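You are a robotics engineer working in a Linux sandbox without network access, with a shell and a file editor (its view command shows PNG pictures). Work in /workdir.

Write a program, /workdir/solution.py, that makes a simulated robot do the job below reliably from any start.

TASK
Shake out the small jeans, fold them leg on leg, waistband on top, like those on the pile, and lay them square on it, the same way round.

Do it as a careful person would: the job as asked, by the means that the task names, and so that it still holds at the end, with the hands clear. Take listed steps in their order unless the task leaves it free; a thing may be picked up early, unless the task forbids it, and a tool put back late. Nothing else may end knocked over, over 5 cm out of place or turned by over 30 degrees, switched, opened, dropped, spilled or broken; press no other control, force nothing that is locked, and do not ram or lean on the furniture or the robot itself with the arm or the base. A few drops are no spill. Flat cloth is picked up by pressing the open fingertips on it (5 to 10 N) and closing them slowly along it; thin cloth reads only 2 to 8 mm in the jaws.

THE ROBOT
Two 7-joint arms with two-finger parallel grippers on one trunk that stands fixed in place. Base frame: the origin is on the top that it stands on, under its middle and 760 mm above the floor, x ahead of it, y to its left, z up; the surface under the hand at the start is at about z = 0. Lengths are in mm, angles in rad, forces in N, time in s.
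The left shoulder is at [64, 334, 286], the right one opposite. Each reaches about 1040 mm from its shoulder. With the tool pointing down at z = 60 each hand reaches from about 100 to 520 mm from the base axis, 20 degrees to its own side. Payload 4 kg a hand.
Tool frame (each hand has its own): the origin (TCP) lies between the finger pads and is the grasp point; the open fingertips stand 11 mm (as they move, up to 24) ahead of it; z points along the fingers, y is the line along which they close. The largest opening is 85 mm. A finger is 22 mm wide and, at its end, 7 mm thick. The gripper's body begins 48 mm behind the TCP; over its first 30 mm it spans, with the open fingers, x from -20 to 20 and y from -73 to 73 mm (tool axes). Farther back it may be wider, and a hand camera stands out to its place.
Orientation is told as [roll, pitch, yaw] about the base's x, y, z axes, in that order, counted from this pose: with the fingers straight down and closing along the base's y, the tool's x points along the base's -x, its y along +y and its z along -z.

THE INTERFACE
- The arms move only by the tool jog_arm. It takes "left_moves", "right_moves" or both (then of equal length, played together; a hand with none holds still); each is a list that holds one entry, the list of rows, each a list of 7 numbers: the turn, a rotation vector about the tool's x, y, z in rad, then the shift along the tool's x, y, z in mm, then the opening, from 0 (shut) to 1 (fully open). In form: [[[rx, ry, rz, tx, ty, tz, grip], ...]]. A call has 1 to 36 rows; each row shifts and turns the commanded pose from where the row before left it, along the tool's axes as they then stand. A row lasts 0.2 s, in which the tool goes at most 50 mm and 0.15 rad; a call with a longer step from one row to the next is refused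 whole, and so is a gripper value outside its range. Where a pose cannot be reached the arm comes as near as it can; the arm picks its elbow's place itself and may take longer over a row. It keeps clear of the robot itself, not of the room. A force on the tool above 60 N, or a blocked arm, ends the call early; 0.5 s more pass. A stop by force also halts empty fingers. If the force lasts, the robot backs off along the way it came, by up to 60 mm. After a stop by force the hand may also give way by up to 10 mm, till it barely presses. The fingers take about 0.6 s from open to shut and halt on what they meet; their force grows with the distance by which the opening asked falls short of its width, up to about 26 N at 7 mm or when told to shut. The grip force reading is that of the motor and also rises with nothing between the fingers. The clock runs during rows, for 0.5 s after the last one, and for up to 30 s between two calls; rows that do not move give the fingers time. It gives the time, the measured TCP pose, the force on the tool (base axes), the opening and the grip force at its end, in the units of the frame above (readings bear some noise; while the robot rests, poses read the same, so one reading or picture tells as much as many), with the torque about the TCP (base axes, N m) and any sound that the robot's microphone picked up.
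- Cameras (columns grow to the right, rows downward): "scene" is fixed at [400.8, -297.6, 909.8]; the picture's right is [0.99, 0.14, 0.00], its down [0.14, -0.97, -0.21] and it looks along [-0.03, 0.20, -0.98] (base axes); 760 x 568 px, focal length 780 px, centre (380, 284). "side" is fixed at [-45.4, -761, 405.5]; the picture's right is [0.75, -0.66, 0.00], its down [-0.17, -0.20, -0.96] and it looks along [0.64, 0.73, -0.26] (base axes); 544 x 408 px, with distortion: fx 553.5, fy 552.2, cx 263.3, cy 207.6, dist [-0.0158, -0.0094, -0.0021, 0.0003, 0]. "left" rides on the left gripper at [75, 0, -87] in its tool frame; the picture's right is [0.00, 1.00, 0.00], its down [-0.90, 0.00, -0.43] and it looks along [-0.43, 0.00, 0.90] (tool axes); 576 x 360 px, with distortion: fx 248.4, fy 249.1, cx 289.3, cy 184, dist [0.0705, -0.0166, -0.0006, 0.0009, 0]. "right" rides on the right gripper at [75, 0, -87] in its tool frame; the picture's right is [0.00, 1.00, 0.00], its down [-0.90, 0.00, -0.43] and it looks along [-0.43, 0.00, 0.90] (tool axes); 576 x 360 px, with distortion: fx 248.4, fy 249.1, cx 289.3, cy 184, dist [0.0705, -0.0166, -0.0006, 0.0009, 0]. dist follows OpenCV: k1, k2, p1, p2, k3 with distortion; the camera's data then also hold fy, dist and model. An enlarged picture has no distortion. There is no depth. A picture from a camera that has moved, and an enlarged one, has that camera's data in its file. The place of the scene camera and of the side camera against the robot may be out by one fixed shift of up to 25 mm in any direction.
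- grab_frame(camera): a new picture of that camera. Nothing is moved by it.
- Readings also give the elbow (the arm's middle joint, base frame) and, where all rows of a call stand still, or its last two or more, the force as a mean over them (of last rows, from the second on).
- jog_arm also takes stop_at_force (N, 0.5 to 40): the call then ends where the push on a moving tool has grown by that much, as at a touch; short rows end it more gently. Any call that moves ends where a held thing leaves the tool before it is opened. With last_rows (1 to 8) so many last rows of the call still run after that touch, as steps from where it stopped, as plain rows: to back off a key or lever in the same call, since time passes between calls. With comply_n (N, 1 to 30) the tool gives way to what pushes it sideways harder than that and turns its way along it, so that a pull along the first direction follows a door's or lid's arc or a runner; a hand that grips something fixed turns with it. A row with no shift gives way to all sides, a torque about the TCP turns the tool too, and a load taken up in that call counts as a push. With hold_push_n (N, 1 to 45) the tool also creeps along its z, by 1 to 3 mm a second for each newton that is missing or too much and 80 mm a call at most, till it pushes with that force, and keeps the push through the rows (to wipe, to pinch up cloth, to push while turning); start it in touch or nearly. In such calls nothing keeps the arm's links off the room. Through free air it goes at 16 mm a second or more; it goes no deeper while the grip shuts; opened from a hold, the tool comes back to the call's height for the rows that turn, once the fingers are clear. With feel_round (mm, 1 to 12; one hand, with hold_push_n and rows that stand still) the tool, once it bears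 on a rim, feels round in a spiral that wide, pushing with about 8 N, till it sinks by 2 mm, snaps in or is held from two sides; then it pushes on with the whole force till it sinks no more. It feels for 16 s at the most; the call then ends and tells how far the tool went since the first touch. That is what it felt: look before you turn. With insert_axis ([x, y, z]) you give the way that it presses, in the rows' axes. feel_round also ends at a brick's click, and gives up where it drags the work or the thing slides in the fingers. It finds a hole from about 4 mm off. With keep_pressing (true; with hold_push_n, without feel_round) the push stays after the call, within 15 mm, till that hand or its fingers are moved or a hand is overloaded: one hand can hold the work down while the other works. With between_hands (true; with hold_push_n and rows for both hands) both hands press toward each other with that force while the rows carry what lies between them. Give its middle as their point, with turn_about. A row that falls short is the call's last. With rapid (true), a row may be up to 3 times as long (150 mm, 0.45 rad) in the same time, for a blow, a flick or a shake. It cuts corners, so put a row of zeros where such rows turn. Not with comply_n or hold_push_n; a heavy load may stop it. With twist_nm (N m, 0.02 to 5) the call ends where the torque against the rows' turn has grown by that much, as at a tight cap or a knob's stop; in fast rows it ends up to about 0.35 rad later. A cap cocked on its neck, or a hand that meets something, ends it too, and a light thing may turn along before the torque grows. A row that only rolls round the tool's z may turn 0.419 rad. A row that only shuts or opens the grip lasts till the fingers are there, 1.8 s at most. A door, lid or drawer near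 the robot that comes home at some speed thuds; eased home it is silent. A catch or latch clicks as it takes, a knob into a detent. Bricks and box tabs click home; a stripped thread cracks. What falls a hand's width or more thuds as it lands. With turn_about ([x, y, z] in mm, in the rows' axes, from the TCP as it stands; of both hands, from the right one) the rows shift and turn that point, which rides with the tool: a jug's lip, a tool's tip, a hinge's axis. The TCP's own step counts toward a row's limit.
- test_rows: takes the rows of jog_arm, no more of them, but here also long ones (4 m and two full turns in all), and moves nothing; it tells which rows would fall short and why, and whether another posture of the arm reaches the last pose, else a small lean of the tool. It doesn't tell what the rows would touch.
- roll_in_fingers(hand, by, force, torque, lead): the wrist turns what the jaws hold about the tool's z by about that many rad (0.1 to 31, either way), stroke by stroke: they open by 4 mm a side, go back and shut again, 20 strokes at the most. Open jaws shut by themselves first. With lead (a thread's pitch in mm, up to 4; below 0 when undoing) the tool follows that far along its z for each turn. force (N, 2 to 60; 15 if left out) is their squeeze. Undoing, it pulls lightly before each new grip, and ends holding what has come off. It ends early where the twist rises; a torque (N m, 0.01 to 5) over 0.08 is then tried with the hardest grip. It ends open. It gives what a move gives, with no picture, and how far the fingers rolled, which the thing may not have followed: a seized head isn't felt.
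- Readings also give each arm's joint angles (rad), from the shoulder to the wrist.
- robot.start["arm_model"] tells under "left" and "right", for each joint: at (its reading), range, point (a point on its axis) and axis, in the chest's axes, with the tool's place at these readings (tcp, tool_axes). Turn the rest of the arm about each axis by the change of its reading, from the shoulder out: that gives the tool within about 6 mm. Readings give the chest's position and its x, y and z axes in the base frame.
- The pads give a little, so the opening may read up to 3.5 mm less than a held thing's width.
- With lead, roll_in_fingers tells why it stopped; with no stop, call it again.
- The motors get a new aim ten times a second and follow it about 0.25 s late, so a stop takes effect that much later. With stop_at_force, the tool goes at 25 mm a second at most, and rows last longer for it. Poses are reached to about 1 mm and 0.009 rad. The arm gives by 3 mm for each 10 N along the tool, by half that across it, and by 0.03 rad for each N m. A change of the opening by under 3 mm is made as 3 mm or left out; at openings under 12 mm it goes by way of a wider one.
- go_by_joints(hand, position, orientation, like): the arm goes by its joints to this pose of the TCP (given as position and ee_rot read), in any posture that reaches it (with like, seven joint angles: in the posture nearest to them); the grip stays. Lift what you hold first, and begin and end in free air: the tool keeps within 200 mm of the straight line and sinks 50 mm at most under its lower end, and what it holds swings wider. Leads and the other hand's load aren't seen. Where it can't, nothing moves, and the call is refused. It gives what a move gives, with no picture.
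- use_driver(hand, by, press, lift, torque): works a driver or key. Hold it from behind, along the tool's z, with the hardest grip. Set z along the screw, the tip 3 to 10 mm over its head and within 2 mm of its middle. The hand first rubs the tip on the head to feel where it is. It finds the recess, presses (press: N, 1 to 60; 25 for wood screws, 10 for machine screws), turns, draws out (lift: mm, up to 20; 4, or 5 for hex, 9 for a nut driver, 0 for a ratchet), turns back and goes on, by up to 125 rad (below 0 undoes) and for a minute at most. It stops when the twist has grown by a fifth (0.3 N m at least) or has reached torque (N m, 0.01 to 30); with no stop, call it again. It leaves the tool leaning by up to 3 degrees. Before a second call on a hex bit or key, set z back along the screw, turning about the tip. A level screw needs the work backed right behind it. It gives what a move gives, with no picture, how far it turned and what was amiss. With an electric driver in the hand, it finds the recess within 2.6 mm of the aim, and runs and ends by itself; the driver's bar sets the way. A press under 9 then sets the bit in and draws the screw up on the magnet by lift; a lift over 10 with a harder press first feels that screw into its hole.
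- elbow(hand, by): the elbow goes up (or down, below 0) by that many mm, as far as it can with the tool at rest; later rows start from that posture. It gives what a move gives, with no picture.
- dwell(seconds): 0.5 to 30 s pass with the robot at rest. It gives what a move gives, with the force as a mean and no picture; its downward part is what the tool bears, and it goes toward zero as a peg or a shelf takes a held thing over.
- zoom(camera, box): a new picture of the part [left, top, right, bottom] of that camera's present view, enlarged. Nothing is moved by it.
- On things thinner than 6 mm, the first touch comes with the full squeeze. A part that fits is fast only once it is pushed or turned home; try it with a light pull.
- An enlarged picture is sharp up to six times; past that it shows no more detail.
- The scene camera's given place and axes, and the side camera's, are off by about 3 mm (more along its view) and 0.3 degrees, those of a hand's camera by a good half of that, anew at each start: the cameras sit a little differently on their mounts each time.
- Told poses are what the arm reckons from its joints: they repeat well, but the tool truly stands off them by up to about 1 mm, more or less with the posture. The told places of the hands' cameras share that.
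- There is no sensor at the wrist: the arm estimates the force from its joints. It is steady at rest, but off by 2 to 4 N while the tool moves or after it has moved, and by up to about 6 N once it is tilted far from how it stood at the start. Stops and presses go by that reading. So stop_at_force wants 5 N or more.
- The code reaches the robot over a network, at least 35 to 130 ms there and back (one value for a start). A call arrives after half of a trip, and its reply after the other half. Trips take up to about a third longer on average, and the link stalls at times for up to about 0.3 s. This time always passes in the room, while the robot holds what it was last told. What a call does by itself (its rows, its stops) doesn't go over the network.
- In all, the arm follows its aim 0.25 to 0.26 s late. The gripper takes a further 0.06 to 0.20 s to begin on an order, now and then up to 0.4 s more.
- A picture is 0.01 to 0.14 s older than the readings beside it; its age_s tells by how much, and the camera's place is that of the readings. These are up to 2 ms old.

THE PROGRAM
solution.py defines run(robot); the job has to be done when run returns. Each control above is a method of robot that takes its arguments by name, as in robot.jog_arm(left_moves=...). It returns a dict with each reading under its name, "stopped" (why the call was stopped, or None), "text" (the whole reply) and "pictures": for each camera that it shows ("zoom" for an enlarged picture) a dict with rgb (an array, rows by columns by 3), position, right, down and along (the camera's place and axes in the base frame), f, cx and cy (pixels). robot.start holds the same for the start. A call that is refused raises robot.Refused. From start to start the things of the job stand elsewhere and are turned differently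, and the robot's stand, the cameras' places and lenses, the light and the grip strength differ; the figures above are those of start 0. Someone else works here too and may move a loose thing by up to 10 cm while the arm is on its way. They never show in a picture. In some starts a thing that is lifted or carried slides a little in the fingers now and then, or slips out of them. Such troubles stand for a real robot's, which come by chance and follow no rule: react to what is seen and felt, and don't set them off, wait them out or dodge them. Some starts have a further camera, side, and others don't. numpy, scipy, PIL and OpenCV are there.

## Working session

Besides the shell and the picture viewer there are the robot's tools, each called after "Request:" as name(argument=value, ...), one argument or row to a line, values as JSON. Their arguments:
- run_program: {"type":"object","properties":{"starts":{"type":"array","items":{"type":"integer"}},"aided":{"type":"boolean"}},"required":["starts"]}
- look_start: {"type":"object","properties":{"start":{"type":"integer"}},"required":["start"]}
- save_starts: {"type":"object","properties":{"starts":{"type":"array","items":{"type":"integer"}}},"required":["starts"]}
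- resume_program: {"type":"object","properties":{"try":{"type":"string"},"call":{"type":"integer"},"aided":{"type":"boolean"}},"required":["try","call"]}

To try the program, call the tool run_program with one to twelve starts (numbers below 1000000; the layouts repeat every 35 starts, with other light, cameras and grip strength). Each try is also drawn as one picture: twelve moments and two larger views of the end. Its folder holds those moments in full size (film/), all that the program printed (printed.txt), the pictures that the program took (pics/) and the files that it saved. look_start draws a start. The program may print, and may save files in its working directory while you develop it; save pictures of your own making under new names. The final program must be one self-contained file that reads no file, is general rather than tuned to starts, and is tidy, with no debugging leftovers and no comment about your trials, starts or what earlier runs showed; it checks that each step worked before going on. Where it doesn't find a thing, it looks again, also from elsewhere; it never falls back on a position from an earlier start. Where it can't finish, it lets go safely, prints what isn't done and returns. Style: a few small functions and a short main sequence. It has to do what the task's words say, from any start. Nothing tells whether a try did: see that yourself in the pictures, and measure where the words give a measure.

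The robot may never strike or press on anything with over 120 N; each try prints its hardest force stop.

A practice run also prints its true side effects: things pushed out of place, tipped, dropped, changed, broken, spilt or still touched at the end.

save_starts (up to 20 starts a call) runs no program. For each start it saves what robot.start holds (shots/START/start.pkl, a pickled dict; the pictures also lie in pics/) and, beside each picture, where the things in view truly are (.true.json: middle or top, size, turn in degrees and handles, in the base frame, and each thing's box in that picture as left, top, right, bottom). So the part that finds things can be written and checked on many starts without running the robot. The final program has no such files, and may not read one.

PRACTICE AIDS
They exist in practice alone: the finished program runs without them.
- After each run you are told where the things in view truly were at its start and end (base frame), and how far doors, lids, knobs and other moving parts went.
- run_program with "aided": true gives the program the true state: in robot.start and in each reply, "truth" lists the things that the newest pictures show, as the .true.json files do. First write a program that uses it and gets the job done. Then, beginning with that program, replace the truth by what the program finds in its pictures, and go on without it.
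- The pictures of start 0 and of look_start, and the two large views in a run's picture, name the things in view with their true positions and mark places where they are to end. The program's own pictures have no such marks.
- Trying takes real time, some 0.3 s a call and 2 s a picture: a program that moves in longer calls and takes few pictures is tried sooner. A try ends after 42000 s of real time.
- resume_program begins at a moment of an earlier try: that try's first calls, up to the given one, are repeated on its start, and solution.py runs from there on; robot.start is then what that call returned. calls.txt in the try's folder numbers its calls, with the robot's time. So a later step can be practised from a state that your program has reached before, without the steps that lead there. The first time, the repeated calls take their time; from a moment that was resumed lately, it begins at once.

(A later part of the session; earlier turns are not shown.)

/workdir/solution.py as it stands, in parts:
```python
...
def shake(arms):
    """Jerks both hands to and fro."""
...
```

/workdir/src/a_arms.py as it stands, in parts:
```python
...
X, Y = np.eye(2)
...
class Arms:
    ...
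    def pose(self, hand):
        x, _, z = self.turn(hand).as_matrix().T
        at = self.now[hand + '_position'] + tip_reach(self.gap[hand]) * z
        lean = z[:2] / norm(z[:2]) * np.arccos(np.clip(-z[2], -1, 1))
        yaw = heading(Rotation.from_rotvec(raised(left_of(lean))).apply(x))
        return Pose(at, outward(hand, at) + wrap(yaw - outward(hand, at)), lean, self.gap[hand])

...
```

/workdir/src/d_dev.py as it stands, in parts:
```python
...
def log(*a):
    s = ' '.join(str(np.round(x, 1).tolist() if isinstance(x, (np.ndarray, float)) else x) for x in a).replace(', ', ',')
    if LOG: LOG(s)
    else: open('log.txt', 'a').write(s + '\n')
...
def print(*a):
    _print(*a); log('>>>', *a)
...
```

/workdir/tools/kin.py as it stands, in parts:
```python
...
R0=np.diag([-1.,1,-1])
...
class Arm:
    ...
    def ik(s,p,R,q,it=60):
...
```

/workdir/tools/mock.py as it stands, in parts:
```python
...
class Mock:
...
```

View /workdir/viz/a.png

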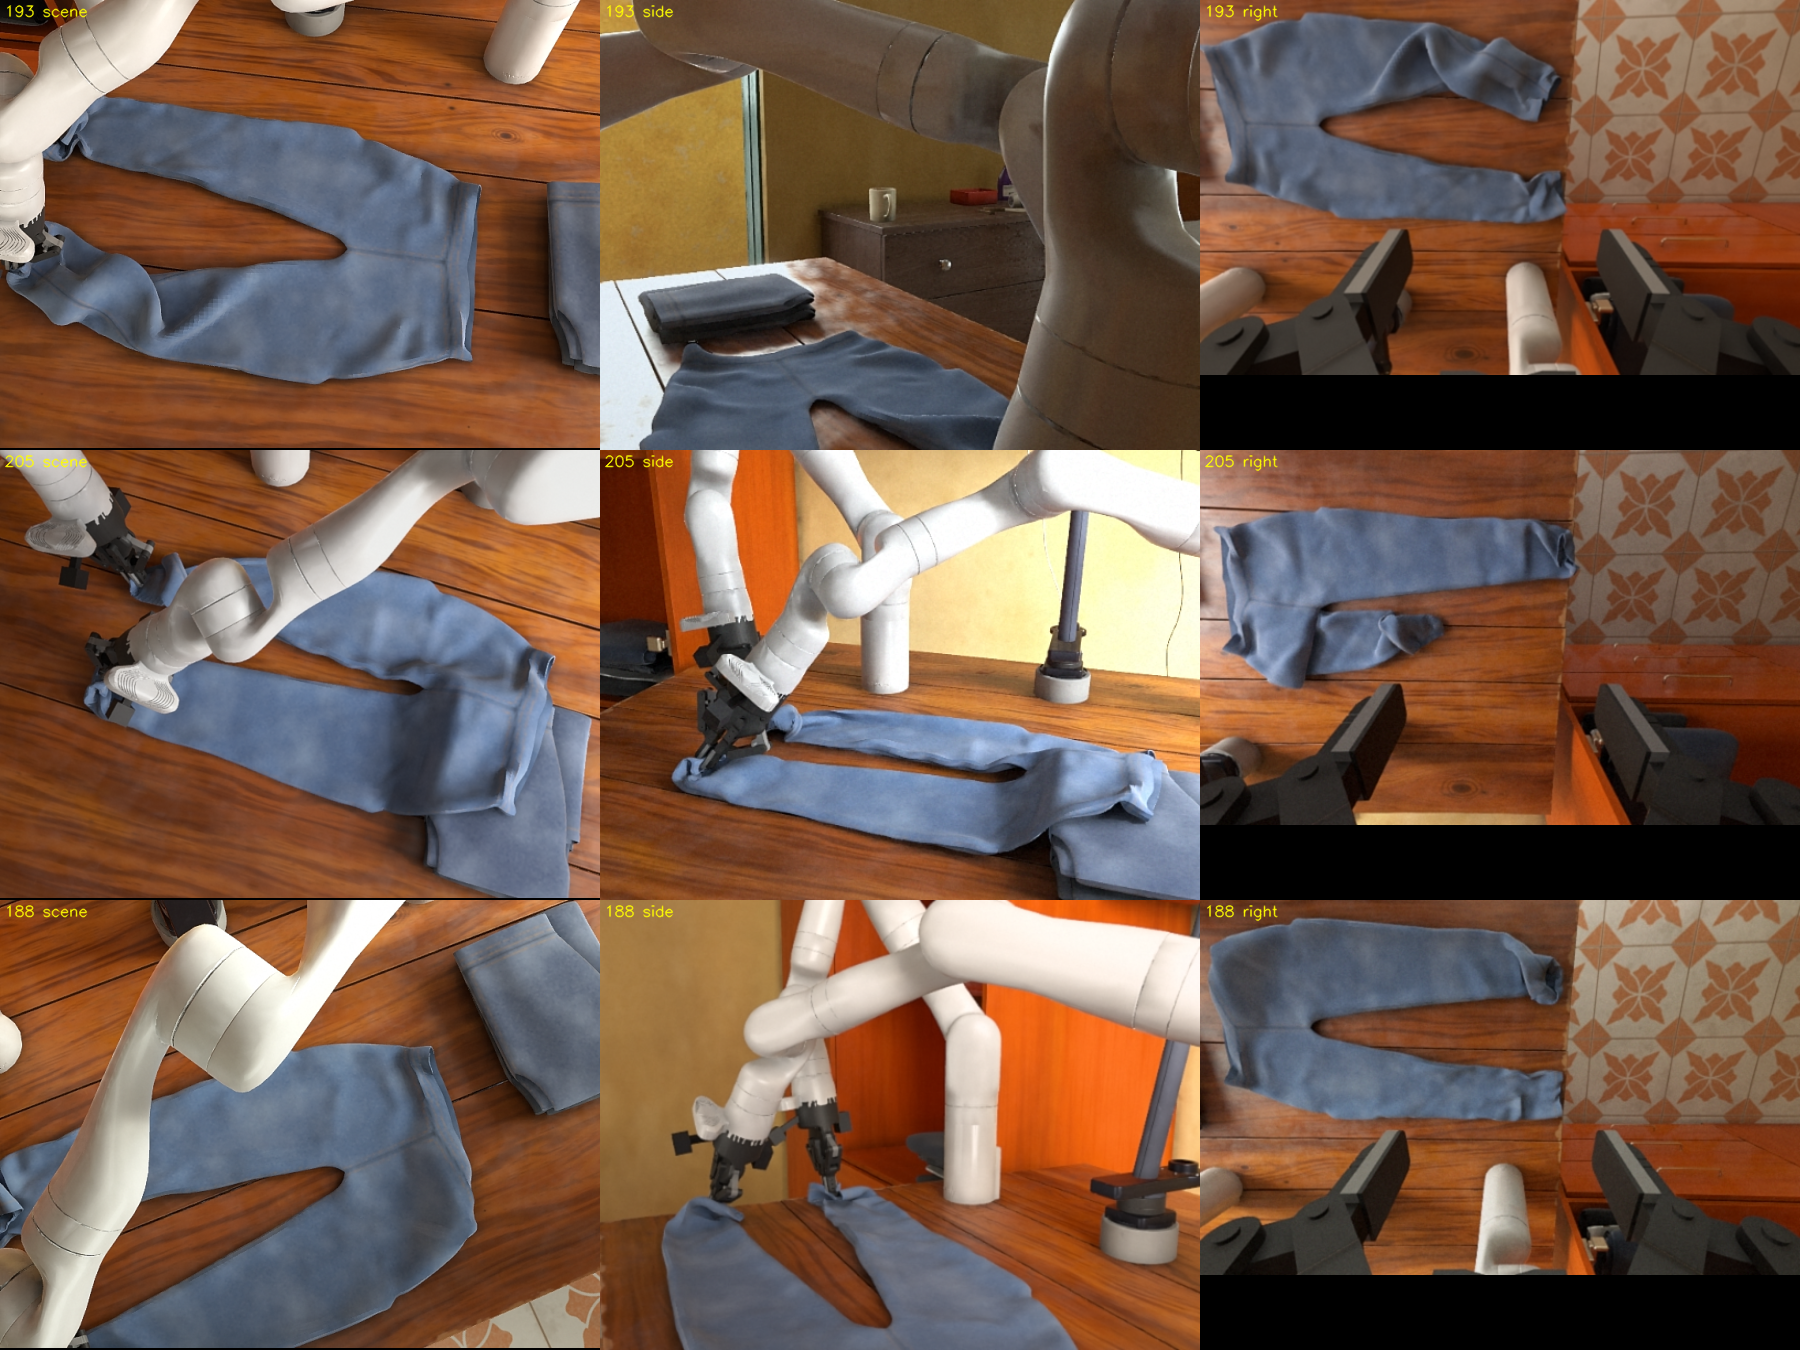

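```bash
cd /workdir; for r in runs/013_start14* runs/015_start15* runs/016_*; do python3 - $r <<'E'
import sys,re
L=[l for l in open(sys.argv[1]+'/log.txt') if re.match(r'#\d+ \[',l)]; out=[]
T=[tuple(map(float,re.search(r'\[([\d.]+)/(\d+)',l).groups())) for l in L]
for i,l in enumerate(L):
    if '.shake s' in l: out.append(f"{T[i][0]-T[i-1][0]:.1f}s(z{eval(re.search(r' l:(\[.*?\])',l)[1])[2]})")
print(sys.argv[1][5:],*out)
E
done; python3 - <<'E'
import re,collections
for s in (195,):
    L=[l for l in open(f'/workdir/runs/016_start{s}/log.txt') if re.match(r'#\d+ \[',l)]; t0=0
    for l in L:
        t=float(re.search(r'\[([\d.]+)/',l)[1]); print(f"{t:.0f} +{t-t0:.1f}",l.split()[2][-34:],end=' | '); t0=t
E
grep '\.shake s' runs/016_start195/log.txt; head -c 1500 runs/016_start195/calls.txt
```

```text
013_start140 11.4s(z745) 18.2s(z745) 15.3s(z772)
013_start141 11.6s(z745) 16.2s(z746) 17.6s(z745)
013_start142 13.0s(z746) 16.4s(z746) 16.3s(z777)
013_start143 21.1s(z747) 16.2s(z744) 16.4s(z745)
013_start144 34.8s(z744) 16.1s(z745) 15.9s(z771)
013_start148 12.7s(z745) 16.6s(z745) 19.3s(z771)
015_start151 19.0s(z745) 15.6s(z745) 16.7s(z776)
015_start156 21.3s(z746) 15.2s(z745) 15.6s(z777)
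015_start158 15.9s(z747) 15.1s(z745) 16.4s(z776)
015_start159 23.9s(z715)
016_start182 39.9s(z735) 20.9s(z755) 13.7s(z785)
016_start184 14.2s(z751) 13.9s(z753) 18.2s(z786)
016_start186 9.6s(z736) 14.6s(z755) 14.1s(z785) 14.4s(z756) 14.7s(z786)
016_start188 9.9s(z750) 14.3s(z755) 14.7s(z786) 16.2s(z754) 15.9s(z785)
016_start191 26.3s(z751) 13.9s(z755) 15.4s(z786)
016_start193 12.8s(z736) 14.1s(z755) 16.2s(z783)
016_start195 29.5s(z751) 14.0s(z755) 14.3s(z784)
016_start196 21.6s(z735)
016_start197 18.6s(z735)
016_start199 26.8s(z748) 14.3s(z754) 14.6s(z785)
016_start205 9.4s(z734) 16.5s(z756) 13.4s(z784)
016_start207 10.8s(z750) 14.2s(z756) 13.7s(z785) 14.4s(z755) 14.6s(z785)
8 +7.9 park.swing | 16 +8.0 park.swing | 18 +2.0 find_pile.swing | 22 +4.5 en_waist.find_loose_end.scan.swing | 24 +1.1 en_waist.find_loose_end.scan.swing | 25 +1.9 en_waist.find_loose_end.scan.swing | 27 +1.6 en_waist.find_loose_end.scan.swing | 30 +2.7 open_waist.find_loose_end.swing | 31 +1.6 open_waist.pinch.touch.move | 33 +1.3 open_waist.pinch.touch.move | 34 +1.4 open_waist.pinch.touch.rest | 38 +3.5 open_waist.pinch | 38 +1.0 open_waist.move | 42 +3.9 open_waist.move | 44 +1.2 open_waist.rest | 50 +6.6 open_waist.move | 52 +1.7 open_waist.pinch.touch.move | 54 +1.9 open_waist.pinch.touch.move | 55 +1.4 open_waist.pinch.touch.rest | 58 +2.5 open_waist.pinch | 58 +0.8 open_waist.move | 61 +2.1 open_waist.move | 64 +3.8 open_waist.shake_and_lay.move | 94 +29.5 open_waist.shake_and_lay.shake | 96 +2.5 n_waist.shake_and_lay.through.move | 98 +1.1 open_waist.shake_and_lay.rest | 100 +2.3 n_waist.shake_and_lay.through.move | 103 +3.6 n_waist.shake_and_lay.through.move | 107 +3.4 n_waist.shake_and_lay.through.move | 108 +1.3 open_waist.release | 109 +1.3 open_waist.release.lift_clear.move | 114 +4.5 shake_out.find_waist.scan.swing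 | 118 +3.6 shake_out.find_waist.scan.swing | 121 +3.2 shake_out.pinch.touch.move | 122 +1.1 shake_out.pinch.touch.move | 123 +1.4 shake_out.pinch.touch.rest | 126 +3.1 shake_out.pinch | 128 +1.5 shake_out.move | 132 +3.8 shake_out.shake_and_lay.move | 146 +14.0 shake_out.shake_and_lay.shake | 148 +2.4 ake_out.shake_and_lay.through.move | 149 +1.2 shake_out.shake_and_lay.rest | 151 +1.5 ake_out.shake_and_lay.through.move | 154 +3.3 ake_out.shake_and_lay.through.move | 157 +2.6 ake_out.shake_and_lay.through.move | 159 +2.0 shake_out.release | 161 +2.0 shake_out.release.lift_clear.move | 164 +3.6 t.lay_by_hems.find_hems.scan.swing | 168 +3.4 t.lay_by_hems.find_hems.scan.swing | 171 +3.3 e_out.lay_by_hems.pinch.touch.move | 173 +1.9 e_out.lay_by_hems.pinch.touch.move | 174 +1.3 e_out.lay_by_hems.pinch.touch.rest | 181 +7.2 shake_out.lay_by_hems.pinch | 182 +0.9 shake_out.lay_by_hems.move | 185 +3.1 out.lay_by_hems.shake_and_lay.move | 200 +14.3 ut.lay_by_hems.shake_and_lay.shake | 202 +2.3 by_hems.shake_and_lay.through.move | 203 +1.2 out.lay_by_hems.shake_and_lay.rest | 205 +1.7 by_hems.shake_and_lay.through.move | 209 +4.2 by_hems.shake_and_lay.through.move | 212 +3.1 by_hems.shake_and_lay.through.move | 214 +1.8 shake_out.lay_by_hems.stroke_out | 215 +1.4 ke_out.lay_by_hems.stroke_out.move | 217 +1.9 by_hems.stroke_out.lift_clear.move | 221 +4.0 shake_out.scan.swing | 224 +2.9 shake_out.scan.swing | 227 +2.9 fold_legs.pinch.touch.move | 228 +1.3 fold_legs.pinch.touch.move | 230 +1.4 fold_legs.pinch.touch.rest | 237 +7.1 fold_legs.pinch | 238 +0.8 fold_legs.move | 240 +2.8 fold_legs.move | 242 +1.3 fold_legs.stroke_out | 243 +1.4 fold_legs.stroke_out.move | 244 +1.2 ld_legs.stroke_out.lift_clear.move | 247 +2.5 follow_pile.swing | 251 +4.5 lift_strip.find_strip.scan.swing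 | 255 +3.8 lift_strip.find_strip.scan.swing | 257 +1.9 lift_strip.pinch.touch.move | 258 +1.4 lift_strip.pinch.touch.move | 260 +1.3 lift_strip.pinch.touch.rest | 263 +3.4 lift_strip.pinch | 265 +1.7 lift_strip.move | 270 +5.1 stack.move | 272 +2.3 stack | 274 +1.8 stack.move | 276 +2.0 stack.move | 277 +1.1 stack.stroke_out | 279 +1.9 stack.stroke_out.move | 280 +1.5 stack.stroke_out.lift_clear.move | 283 +2.4 stack.move | 286 +2.8 stack.move | 287 +1.2 stack.stroke_out | 290 +2.9 stack.stroke_out.move | 291 +1.0 stack.stroke_out.lift_clear.move | 297 +6.0 tidy.overhang.swing | 300 +2.8 tidy.tidy.iron.touch.move | 301 +1.2 tidy.tidy.iron.touch.move | 302 +1.3 tidy.tidy.iron.touch.rest | 304 +2.2 tidy.tidy.iron | 305 +1.0 tidy.tidy.iron.lift_clear.move | 310 +4.5 tidy.tidy.overhang.swing | 312 +1.8 tidy.tidy.overhang.swing | 314 +2.0 tidy.tidy.overhang.swing | 315 +1.8 tidy.tidy.overhang.swing | 319 +3.2 tidy.overhang.swing | 321 +2.1 tidy.nudge.move | 322 +1.2 tidy.nudge.move | 323 +1.3 tidy.nudge.move | 324 +1.3 tidy.nudge.move | 329 +4.5 tidy.overhang.swing | 331 +1.9 tidy.overhang.swing | 333 +1.9 tidy.overhang.swing | 335 +2.0 tidy.overhang.swing | #32 [93.9/2789] open_waist.shake_and_lay.shake s0 l:[530,262,751] w2.7 F[-1,1,-1] L[32,-66] Y26 E[155,415,687] q[-0.7,0.3,-0.2,0.7,-1.3,1.8,-0.5] r:[270,262,750] w7.5 F[2,1,-1] L[22,59] Y0 E[16,-164,670] q[-1.4,-0.4,-1.6,0.6,-1.1,1.4,-0.9] 
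#51 [145.6/4445] shake_out.shake_and_lay.shake s0 l:[485,264,755] w6.3 F[-1,1,-1] L[34,-67] Y26 E[146,347,697] q[-0.1,0.2,0.8,0.9,-1.7,2.0,-0.4] r:[311,259,756] w4.5 F[0,1,-2] L[5,67] Y0 E[185,-266,682] q[0.5,0.4,-0.8,0.6,-0.1,1.1,-1.2] 
#70 [199.6/6391] shake_out.lay_by_hems.shake_and_lay.shake s0 l:[508,262,784] w8.4 F[0,1,-1] L[34,-67] Y26 E[171,374,689] q[-0.3,0.3,0.6,0.7,-1.7,2.0,-0.5] r:[299,261,785] w3.6 F[-1,2,-1] L[6,71] Y-0 E[167,-265,687] q[0.6,0.3,-0.7,0.6,-0.2,1.1,-1.2] 
1 7.9 s go_by_joints
2 15.9 s go_by_joints
3 16.0 s grab_frame
4 17.9 s go_by_joints
5 17.9 s grab_frame
6 22.4 s go_by_joints
7 23.5 s go_by_joints
8 23.6 s grab_frame
9 23.6 s grab_frame
10 25.4 s go_by_joints
11 27.0 s go_by_joints
12 27.1 s grab_frame
13 27.1 s grab_frame
14 29.7 s go_by_joints
15 29.8 s grab_frame
16 31.3 s jog_arm
17 32.6 s jog_arm
18 34.0 s jog_arm
19 37.5 s jog_arm
20 38.5 s jog_arm
21 42.4 s jog_arm
22 43.6 s jog_arm
23 50.2 s jog_arm
24 50.3 s grab_frame
25 51.9 s jog_arm
26 53.8 s jog_arm
27 55.2 s jog_arm
28 57.7 s jog_arm
29 58.5 s jog_arm
30 60.6 s jog_arm
31 64.4 s jog_arm
32 93.9 s jog_arm
33 96.4 s jog_arm
34 97.5 s jog_arm
35 99.8 s jog_arm
36 99.9 s grab_frame
37 103.4 s jog_arm
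38 106.8 s jog_arm
39 108.1 s jog_arm
40 109.4 s jog_arm
41 113.9 s go_by_joints
42 117.5 s go_by_joints
43 117.6 s grab_frame
44 117.7 s grab_frame
45 120.7 s jog_arm
46 121.8 s jog_arm
47 123.2 s jog_arm
48 126.3 s jog_arm
49 127.8 s jog_arm
50 131.6 s jog_arm
51 145.6 s jog_arm
52 148.0 s jog_arm
53 149.2 s jog_arm
54 150.7 s jog_arm
55 150.8 s grab_frame
56 154.0 s jog_arm
57 156.6 s jog_arm
58 158.6 s jog_arm
59 160.6 s jog_arm
60 164.2 s go_by_joints
61 167.6 s go_by_joints
62 167.6 s grab_frame
63 167.7 s grab_frame
64 170.9 s jog_arm
65 172.8 s jog_arm
66 174.1 s jog_arm
67 181.3 s jog_arm
68 182.2 s jog_arm
69 185.3 s jog_arm
70 199.6 s jog_arm
71 201.9 s jog_arm
72 203.1 s jog_arm
73 204.8 s jog_arm
74 204.9 s grab_frame
75 209.0 s jog_arm
76 212.1 s jog_a
```

```bash
cd /workdir; for r in runs/00[3-9]_* runs/01[012]_*; do [ -f $r/log.txt ] || continue; python3 - $r <<'E'
import sys,re
try:
    L=[l for l in open(sys.argv[1]+'/log.txt') if re.match(r'#\d+ \[[\d.]+',l)]; out=[]
    T=[float(re.search(r'\[([\d.]+)',l)[1]) for l in L]
    for i,l in enumerate(L):
        if re.search(r'shake(\.move)? ',l): out.append(f"{T[i]-T[i-1]:.1f}")
    print(sys.argv[1][5:],open(sys.argv[1]+'/log.txt').readline().strip()[:120],'|',*out)
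except Exception as e: print(e)
E
done | awk 'NR%3==0' | cut -c1-220; for b in 007_start10 008_start10 009_start10 010_start35 011_start70 012_start105; do echo $b; grep -n "SHAKE\b.*=\|SHAKE=" runs/$b/solution.py | cut -c1-250; done; grep -n "speed\|rate\|longer" tools/mock.py | head
```

```text
008_start15 variant 1 Grip(width=36,inset=26,push=7,gap=0,onesided=1) | 5.7
008_start24 variant 5 Grip(width=44,inset=10,push=7,gap=5,onesided=1) |
008_start3 variant 0 Grip(width=50,inset=35,push=7,gap=0,onesided=0) | 5.4
008_start34 variant 9 Grip(width=50,inset=35,push=7,gap=8,onesided=0) |
009_start13 variant 7 | 3.7
009_start21 variant 4 | 4.5
009_start3 variant 0 | 4.3
009_start8 variant 2 | 3.6
010_start37 variant 0 {'HEM_SPREAD': 135,'WAIST_EDGE': 25,'DEEP_GRIP': (64,42),'WIPE_HEIGHT': 82} | 5.0
010_start42 variant 2 {'HEM_SPREAD': 135,'WAIST_EDGE': 70,'DEEP_GRIP': (80,35),'WIPE_HEIGHT': 82} |
010_start55 variant 1 {'HEM_SPREAD': 175,'WAIST_EDGE': 25,'DEEP_GRIP': (70,25),'WIPE_HEIGHT': 82} | 10.3
010_start60 variant 9 {'HEM_SPREAD': 175,'WAIST_EDGE': 25,'DEEP_GRIP': (64,42),'WIPE_HEIGHT': 90} |
011_start71 variant 3 {'HEM_SPREAD': 120,'HEM_GRIP': (44,8,True),'WAIST_EDGE': 35,'FOLD_HEIGHT': 17,'LAST': (45,38,60)} |
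011_start74 variant 4 {'HEM_SPREAD': 105,'HEM_GRIP': (50,35,False),'WAIST_EDGE': 35,'FOLD_HEIGHT': 23,'LAST': (45,48,60)} |
011_start82 variant 1 {'HEM_SPREAD': 120,'HEM_GRIP': (50,35,False),'WAIST_EDGE': 35,'FOLD_HEIGHT': 17,'LAST': (45,48,60)} |
011_start95 variant 11 {'HEM_SPREAD': 120,'HEM_GRIP': (44,8,True),'WAIST_EDGE': 70,'FOLD_HEIGHT': 17,'LAST': (60,43,45)} |
012_start108 variant 9 ({'WAIST_EDGE': 85,'FOLD_HEIGHT': 18,'TAUT': 6,'LAST': (45,38,60)},'shake',1) | 15.8 12.0 12.7
012_start112 variant 5 ({'WAIST_EDGE': 40,'FOLD_HEIGHT': 18,'TAUT': 6,'LAST': (60,43,45)},'shake',1) | 9.2 11.7 13.0
012_start125 variant 8 ({'WAIST_EDGE': 85,'FOLD_HEIGHT': 18,'TAUT': 0,'LAST': (60,43,45)},'shake',0) | 16.2 16.1 15.7
012_start139 variant 7 ({'WAIST_EDGE': 85,'FOLD_HEIGHT': 18,'TAUT': 0,'LAST': (45,48,60)},'shake',3) | 21.2 14.9 18.4
007_start10
008_start10
009_start10
010_start35
011_start70
012_start105
499:SHAKE = [(0, 90, 0, 0)]
987:    globals().update(d, SHAKE=SHAKES[v % 4]); return d, 'shake', v % 4
19:            for i,row in enumerate(m[0]):
```

```bash
cd /workdir; grep -n -A8 "^SHAKES" runs/012_start105/solution.py; for b in 008_start15 009_start13 010_start37; do echo == $b; grep -n -A14 "^def shake" runs/$b/solution.py | head -40; done; for r in runs/012_*; do python3 - $r <<'E'
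import sys,re
L=[l for l in open(sys.argv[1]+'/log.txt') if re.match(r'#\d+ \[[\d.]+',l)]; out=[]
T=[float(re.search(r'\[([\d.]+)',l)[1]) for l in L]
for i,l in enumerate(L):
    if re.search(r'shake(\.move)? ',l): out.append(f"{T[i]-T[i-1]:.1f}")
print(sys.argv[1][5:],open(sys.argv[1]+'/log.txt').readline().strip()[-11:],'|',*out)
E
done
```

```text
981:SHAKES = [[(0, -135, 0), O] * 8,
982-          [(0, -135, 0), (0, -70, 0), O] * 6,
983-          [(0, -30, 110), O] * 5 + [(0, -135, 0), (0, -135, 0), O, O] * 3,
984-          [(100, 0, 0), O] * 4 + [(0, -135, 0), O] * 3 + [(0, -135, 0), (0, -70, 0), O] * 2 + [(0, -30, 110), O] * 3]
985-def vary(v):
986-    d = dict(WAIST_EDGE=(40, 85)[v // 6], FOLD_HEIGHT=18, TAUT=(0, 6)[v // 3 % 2], LAST=[(45, 38, 60), (45, 48, 60), (60, 43, 45)][v % 3])
987-    globals().update(d, SHAKE=SHAKES[v % 4]); return d, 'shake', v % 4
== 008_start15
== 009_start13
== 010_start37
661:def shake(arms):
662-    arms.play({h: [arms.pose(h)._replace(at=arms.pose(h).at - (0, y, 0)) for y in (90, 90, 0, 0) * 3] for h in HANDS},
663-              rapid=True)
664-
665-
666-def lay(arms, path, wipe=None):
667-    """Lays what both hands hold along a path of y and z, and lets go."""
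668-    leans = np.linspace(1.1, .2, len(path))
669-    keys = {h: [Pose((arms.pose(h).at[0], y, z), None, lean * Y * (h == 'right')) for (y, z), lean in zip(path, leans)]
670-            for h in HANDS}
671-    arms.move(240, **{h: keys[h][:1] for h in HANDS})
672-    arms.rest(5)
673-    arms.move(220, **{h: keys[h][1:] for h in HANDS})
674-    release(arms, {h: -20 * Y for h in HANDS}, 45 if wipe is None else 30, wipe)
675-
--
684:def shake_out(arms, pile):
685-    """Shakes the jeans by the waistband and lays them flat with the legs toward the pile."""
686-    take(arms, lambda: find_waist(arms, pile), 50, 35)
687-    goal = pile.centre[1] - 795
688-    end = max(goal, -470)
689-    hang(arms, lane(pile), distance(*(arms.pose(h).at for h in HANDS)) / 2 - 2, 120, 745)
690-    shake(arms)
691-    lay(arms, [(end + 735, 735), (end + 680, 665), (end + 560, 605), (end + 60, 62), (end, 12)], wipe=raised(-45 * Y))
692-    if end > goal + 15:
693-        arms.move(480, left=[look_pose('left', np.array([lane(pile), end + 300]))])
694-        touch(arms, {'right': (np.array([lane(pile), end - 5]), X)}, FULL)
695-        now = arms.pose('right')
696-        steps = np.linspace(0, goal - end, int((end - goal) / 20) + 2)[1:]
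697-        arms.play({'right': [now._replace(at=now.at + (0, y, 0)) for y in steps]}, hold_push_n=PUSH)
698-        arms.move(240, right=[arms.shifted('right', 100 * UP)])
012_start105 ,'shake',0) | 11.2 15.8 17.4
012_start106 ,'shake',3) | 17.0 18.7 16.1 15.2
012_start108 ,'shake',1) | 15.8 12.0 12.7
012_start109 ,'shake',2) | 23.7 11.5 13.0
012_start110 ,'shake',2) | 14.1 10.8
012_start112 ,'shake',1) | 9.2 11.7 13.0
012_start113 ,'shake',2) | 13.8 25.0 14.8
012_start118 ,'shake',1) | 13.0 12.0 12.6
012_start125 ,'shake',0) | 16.2 16.1 15.7
012_start130 ,'shake',3) | 17.5 16.5 16.4
012_start137 ,'shake',0) | 30.1 15.8 15.9
012_start139 ,'shake',3) | 21.2 14.9 18.4
```

```bash
cd /workdir; cat tools/mock.py; python3 - <<'E'
import re,glob,numpy as np
R=[]
for f in glob.glob('/workdir/runs/01[456]_*/log.txt'):
    prev=None
    for l in open(f):
        m=re.match(r'#\d+ \[([\d.]+)/\d+\] (\S+)',l)
        if not m: continue
        q=np.array([eval(x) for x in re.findall(r' q(\[[^]]*\])',l)]); t=float(m[1])
        if prev and m[2].endswith('move') and t-prev[0]>1.3: R.append((np.abs(q-prev[1]).max(0)/(t-prev[0]-.5),t-prev[0],m[2]))
        prev=(t,q)
V=np.array([r[0] for r in R]); print(len(V)); print(np.percentile(V,[90,99,100],axis=0).round(2))
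for j in range(7): print(j,[(R[k][1].__round__(1),R[k][2][-30:]) for k in np.argsort(-V[:,j])[:3]])
E
```

```text
import sys,copy,numpy as np,json
sys.path.insert(0,'/workdir/tools')
from lib import *; from kin import Arm
class Mock:
    class Refused(Exception): pass
    def __init__(s,n):
        s.start=start(n); s.r=dict(s.start); s.arm={h:Arm(s.start,h) for h in('left','right')}
        s.q={h:np.array(s.start[h+'_joint angles']) for h in s.arm}; s.t=0; s.trace=[]; s.bad=[]; s.gapmin=1e9
        th={}
        for c in s.start['pictures']:
            for t in json.load(open(f'/workdir/shots/{n}/pics/000_{c}.true.json'))['things']: th[tuple(t['centre'])]=t
        s.start['truth']=list(th.values())
    def jog_arm(s,left_moves=None,right_moves=None,rapid=False,**kw):
        r=dict(s.r); k=3 if rapid else 1
        for h,m in(('left',left_moves),('right',right_moves)):
            if not m: continue
            assert len(m[0])<=36
            p=np.array(r[h+'_position']); R=Rot.from_euler('xyz',r[h+'_ee_rot']).as_matrix()@R0; n=len(m[0])
            for i,row in enumerate(m[0]):
                assert np.linalg.norm(row[3:6])<=50*k+1e-6 and np.linalg.norm(row[:3])<=.15*k+1e-6 and 0<=row[6]<=1,row
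                p=p+R@row[3:6]; R=R@Rot.from_rotvec(row[:3]).as_matrix()
                q=s.q[h].copy(); q[2]*=.985
                s.q[h],e=s.arm[h].ik(p,R,q)
                s.trace.append((round(s.t),h,*s.arm[h].fk(s.q[h])[2][3].round()))
                if e>.01: s.bad.append((round(s.t,1),h,i,round(float(e*300)),np.round(s.q[h],1).tolist()))
            r[h+'_position']=p.round(1).tolist(); r[h+'_ee_rot']=Rot.from_matrix(R@R0).as_euler('xyz').tolist()
            r[h+'_elbow']=s.arm[h].fk(s.q[h])[2][3].tolist(); r[h+'_joint angles']=s.q[h].tolist(); r[h+'_grip_width']=round(max(7,row[6]*85),1)
        s.t+=.2*n+.55; r['time_s']=s.t; s.r=r; return r
    def go_by_joints(s,hand,position,orientation,like):
        r=dict(s.r); s.q[hand],e=s.arm[hand].ik(np.array(position),Rot.from_euler('xyz',orientation).as_matrix()@R0,like); assert e<.01
        r[hand+'_elbow']=s.arm[hand].fk(s.q[hand])[2][3].tolist(); r[hand+'_position']=position; r[hand+'_ee_rot']=orientation; r[hand+'_joint angles']=s.q[hand].tolist(); s.t+=3; r['time_s']=s.t; s.r=r; return r
    def grab_frame(s,camera):
        return {'pictures':{camera:s.start['pictures'][camera]},'truth':[]}
    def dwell(s,seconds): s.t+=seconds; return s.r
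    def elbow(s,hand,by): return s.r
1390
[[0.37 0.36 0.24 0.42 0.36 0.45 0.5 ]
 [0.57 0.5  0.67 0.69 0.58 0.73 0.75]
 [0.82 0.6  0.87 0.91 0.64 0.83 0.89]]
0 [(2.2, 'ake_out.lay_by_hems.touch.move'), (2.3, 'ake_out.lay_by_hems.touch.move'), (2.3, 'ake_out.lay_by_hems.touch.move')]
1 [(1.5, 'open_waist.pinch.touch.move'), (1.5, 'open_waist.pinch.touch.move'), (1.5, 'open_waist.pinch.touch.move')]
2 [(2.0, 'smooth.iron.touch.move'), (2.0, 'smooth.iron.touch.move'), (1.4, 'ack.stroke_out.lift_clear.move')]
3 [(1.6, 'out.shake_and_lay.through.move'), (1.8, 'loosen.loosen.pinch.touch.move'), (1.6, 'out.shake_and_lay.through.move')]
4 [(3.0, 'shake_out.shake_and_lay.move'), (3.2, 'open_waist.shake_and_lay.move'), (3.1, 'shake_out.shake_and_lay.move')]
5 [(1.7, 'loosen.loosen.pinch.touch.move'), (1.5, 'open_waist.pinch.touch.move'), (1.5, 'loosen.loosen.pinch.touch.move')]
6 [(2.3, 'ake_out.lay_by_hems.touch.move'), (2.2, 'ake_out.lay_by_hems.touch.move'), (2.4, 'ake_out.lay_by_hems.touch.move')]
```

```bash
cd /workdir; cat tools/kin.py | head -40; cat > /tmp/t3.py <<'E'
import sys,re,glob; sys.path.insert(0,'/workdir/tools')
from lib import *; from mock import Mock
G={'__name__':'sol'}; exec(open('/workdir/src/a_arms.py').read()+open('/workdir/src/b_vision.py').read()+open('/workdir/src/c_task.py').read(),G)
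for s in (182,184,186,191,195,205):
    L=[l for l in open(f'/workdir/runs/016_start{s}/log.txt') if re.match(r'#\d+ \[',l)]
    for i,l in enumerate(L):
        if '.shake s' in l:
            p=L[i-1]; dt=float(re.search(r'\[([\d.]+)',l)[1])-float(re.search(r'\[([\d.]+)',p)[1])
            m=Mock(s%35); A=G['Arms'](m); A.gap={h:0 for h in A.gap}; r=dict(m.r); r['stopped']=None
            for h,at,le,ya,q in zip(G['HANDS'],re.findall(r' [lr]:(\[.*?\])',p),re.findall(r' L(\[.*?\])',p),re.findall(r' Y(\S+)',p),re.findall(r' q(\[.*?\])',p)):
                P=G['Pose'](np.array(eval(at),float),np.radians(float(ya)),np.radians(eval(le)),0); R=G['rotation'](P.yaw,P.lean).as_matrix()
                m.q[h],e=m.arm[h].ik(G['tcp'](P),R,np.array(eval(q))); r[h+'_position']=G['tcp'](P).tolist(); r[h+'_ee_rot']=Rot.from_matrix(R@R0).as_euler('xyz').tolist(); r[h+'_grip_width']=5
            m.r=A.now=r; q0={h:m.q[h].copy() for h in m.q}; G['SHAKE']=[(0,-135,0)]; l0={h:A.pose(h).lean for h in m.q}; G['shake'](A)
            print(s,f'row {(dt-.6)/16:.2f}',*[(np.round(m.q[h]-q0[h],2).tolist(),np.degrees(A.pose(h).lean-l0[h]).round().tolist()) for h in m.q])
E
python3 /tmp/t3.py
```

```text
import numpy as np
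from scipy.spatial.transform import Rotation as Rot
R0=np.diag([-1.,1,-1])
def rv(v):
    t=np.linalg.norm(v)
    if t<1e-12: return np.eye(3)
    k=v/t; K=np.array([[0,-k[2],k[1]],[k[2],0,-k[0]],[-k[1],k[0],0]])
    return np.eye(3)+np.sin(t)*K+(1-np.cos(t))*K@K
class Arm:
    def __init__(s,start,h):
        m=start['arm_model'][h]; c=np.array(start['chest position'])
        s.at=np.array(m['at']); s.rng=np.array(m['range']); s.P=np.array(m['point'])+c; s.A=np.array(m['axis']); s.A/=np.linalg.norm(s.A,axis=1)[:,None]
        s.tcp=np.array(m['tcp'])+c; s.R=np.array(m['tool_axes']).T
    def fk(s,q):
        R=np.eye(3); t=np.zeros(3); P=[];A=[]
        for i in range(7):
            p=R@s.P[i]+t; a=R@s.A[i]; P.append(p);A.append(a)
            Q=rv(a*(q[i]-s.at[i])); R=Q@R; t=Q@(t-p)+p
        return R@s.tcp+t,R@s.R,np.array(P),np.array(A)
    def ik(s,p,R,q,it=60):
        q=np.array(q,float)
        for _ in range(it):
            t,Q,P,A=s.fk(q)
            e=np.r_[(p-t)/300,Rot.from_matrix(R@Q.T).as_rotvec()]
            if np.abs(e).max()<2e-3: break
            J=np.vstack([np.cross(A,t-P).T/300,A.T])
            dq=J.T@np.linalg.solve(J@J.T+1e-3*np.eye(6),e)
            dq*=min(1,0.3/np.abs(dq).max())
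            q=np.clip(q+dq,s.rng[:,0]+.03,s.rng[:,1]-.03)
        return q,np.abs(e).max()
182 row 2.46 ([0.38, 0.06, -0.09, -0.06, 0.35, -0.3, -0.27], [-0.0, 0.0]) ([0.35, -0.07, 1.1, 0.22, -0.58, 0.33, 0.37], [-6.0, 6.0])
182 row 1.27 ([0.23, 0.06, -0.2, -0.07, 0.28, -0.32, -0.23], [-0.0, 0.0]) ([-0.98, -0.33, 0.34, 0.25, -0.94, 0.42, 0.55], [11.0, -0.0])
182 row 0.82 ([0.38, -0.17, -0.2, 0.16, 0.33, -0.47, -0.03], [-0.0, 0.0]) ([-0.91, -0.14, -0.42, 0.27, -0.48, 0.07, 0.27], [-0.0, -0.0])
184 row 0.85 ([0.17, -0.23, -0.06, 0.3, 0.06, -0.25, 0.04], [-0.0, 0.0]) ([0.61, 0.36, 0.25, 0.45, 0.39, -0.16, 0.08], [-0.0, -0.0])
184 row 0.83 ([0.21, -0.23, -0.13, 0.24, 0.13, -0.31, -0.03], [-0.0, 0.0]) ([-0.68, -0.29, -0.28, 0.42, -0.5, -0.03, 0.32], [-0.0, -0.0])
184 row 1.10 ([0.25, -0.23, -0.08, 0.29, 0.18, -0.29, 0.03], [-0.0, 0.0]) ([-0.78, -0.29, -0.33, 0.39, -0.62, 0.02, 0.39], [-0.0, -0.0])
186 row 0.56 ([0.25, -0.19, -0.06, 0.25, 0.12, -0.29, 0.0], [-0.0, 0.0]) ([0.51, 0.4, 0.09, 0.39, 0.52, -0.14, -0.06], [-0.0, -0.0])
186 row 0.87 ([0.29, -0.2, -0.13, 0.21, 0.2, -0.37, -0.04], [-0.0, 0.0]) ([-0.7, -0.29, -0.19, 0.37, -0.57, 0.06, 0.35], [-0.0, -0.0])
186 row 0.84 ([0.31, -0.21, -0.08, 0.26, 0.23, -0.32, 0.01], [-0.0, 0.0]) ([-0.68, -0.3, -0.14, 0.37, -0.61, 0.08, 0.36], [-0.0, -0.0])
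186 row 0.86 ([0.28, -0.19, -0.13, 0.21, 0.19, -0.36, -0.04], [-0.0, 0.0]) ([-0.7, -0.29, -0.18, 0.37, -0.58, 0.06, 0.35], [-0.0, -0.0])
186 row 0.88 ([0.32, -0.21, -0.08, 0.26, 0.24, -0.32, 0.01], [-0.0, 0.0]) ([-0.73, -0.3, -0.17, 0.36, -0.64, 0.08, 0.37], [-0.0, -0.0])
191 row 1.61 ([0.24, -0.19, -0.06, 0.25, 0.12, -0.29, -0.0], [-0.0, 0.0]) ([0.92, 0.28, 0.58, 0.39, 0.38, -0.13, 0.08], [-0.0, -0.0])
191 row 0.83 ([0.3, -0.2, -0.12, 0.22, 0.21, -0.37, -0.03], [-0.0, 0.0]) ([-0.65, -0.29, -0.17, 0.38, -0.53, 0.05, 0.32], [-0.0, -0.0])
191 row 0.93 ([0.29, -0.2, -0.08, 0.25, 0.21, -0.31, -0.0], [-0.0, 0.0]) ([-0.73, -0.3, -0.16, 0.35, -0.65, 0.09, 0.37], [-0.0, -0.0])
195 row 1.81 ([0.26, -0.15, -0.05, 0.21, 0.13, -0.29, -0.03], [-0.0, 0.0]) ([0.61, 0.5, -0.23, 0.35, 0.99, -0.15, -0.28], [-0.0, -0.0])
195 row 0.84 ([0.41, -0.19, -0.15, 0.18, 0.34, -0.44, -0.05], [-0.0, 0.0]) ([-0.64, -0.26, -0.07, 0.31, -0.56, 0.14, 0.34], [-0.0, -0.0])
195 row 0.86 ([0.43, -0.18, -0.06, 0.22, 0.34, -0.35, -0.0], [-0.0, 0.0]) ([-0.67, -0.28, -0.06, 0.32, -0.62, 0.14, 0.34], [-0.0, -0.0])
205 row 0.55 ([0.46, 0.11, -0.0, -0.13, 0.43, -0.23, -0.33], [-0.0, 0.0]) ([0.51, -0.0, 0.88, 0.07, -0.14, 0.21, 0.24], [-0.0, -0.0])
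205 row 0.99 ([0.21, 0.11, -0.17, -0.13, 0.26, -0.26, -0.25], [-0.0, 0.0]) ([-0.55, -0.36, 0.66, 0.41, -0.69, 0.24, 0.66], [23.0, -0.0])
205 row 0.80 ([0.37, -0.18, -0.24, 0.15, 0.34, -0.51, -0.04], [-0.0, 0.0]) ([-0.69, -0.23, -0.07, 0.27, -0.6, 0.21, 0.33], [-0.0, -0.0])
```

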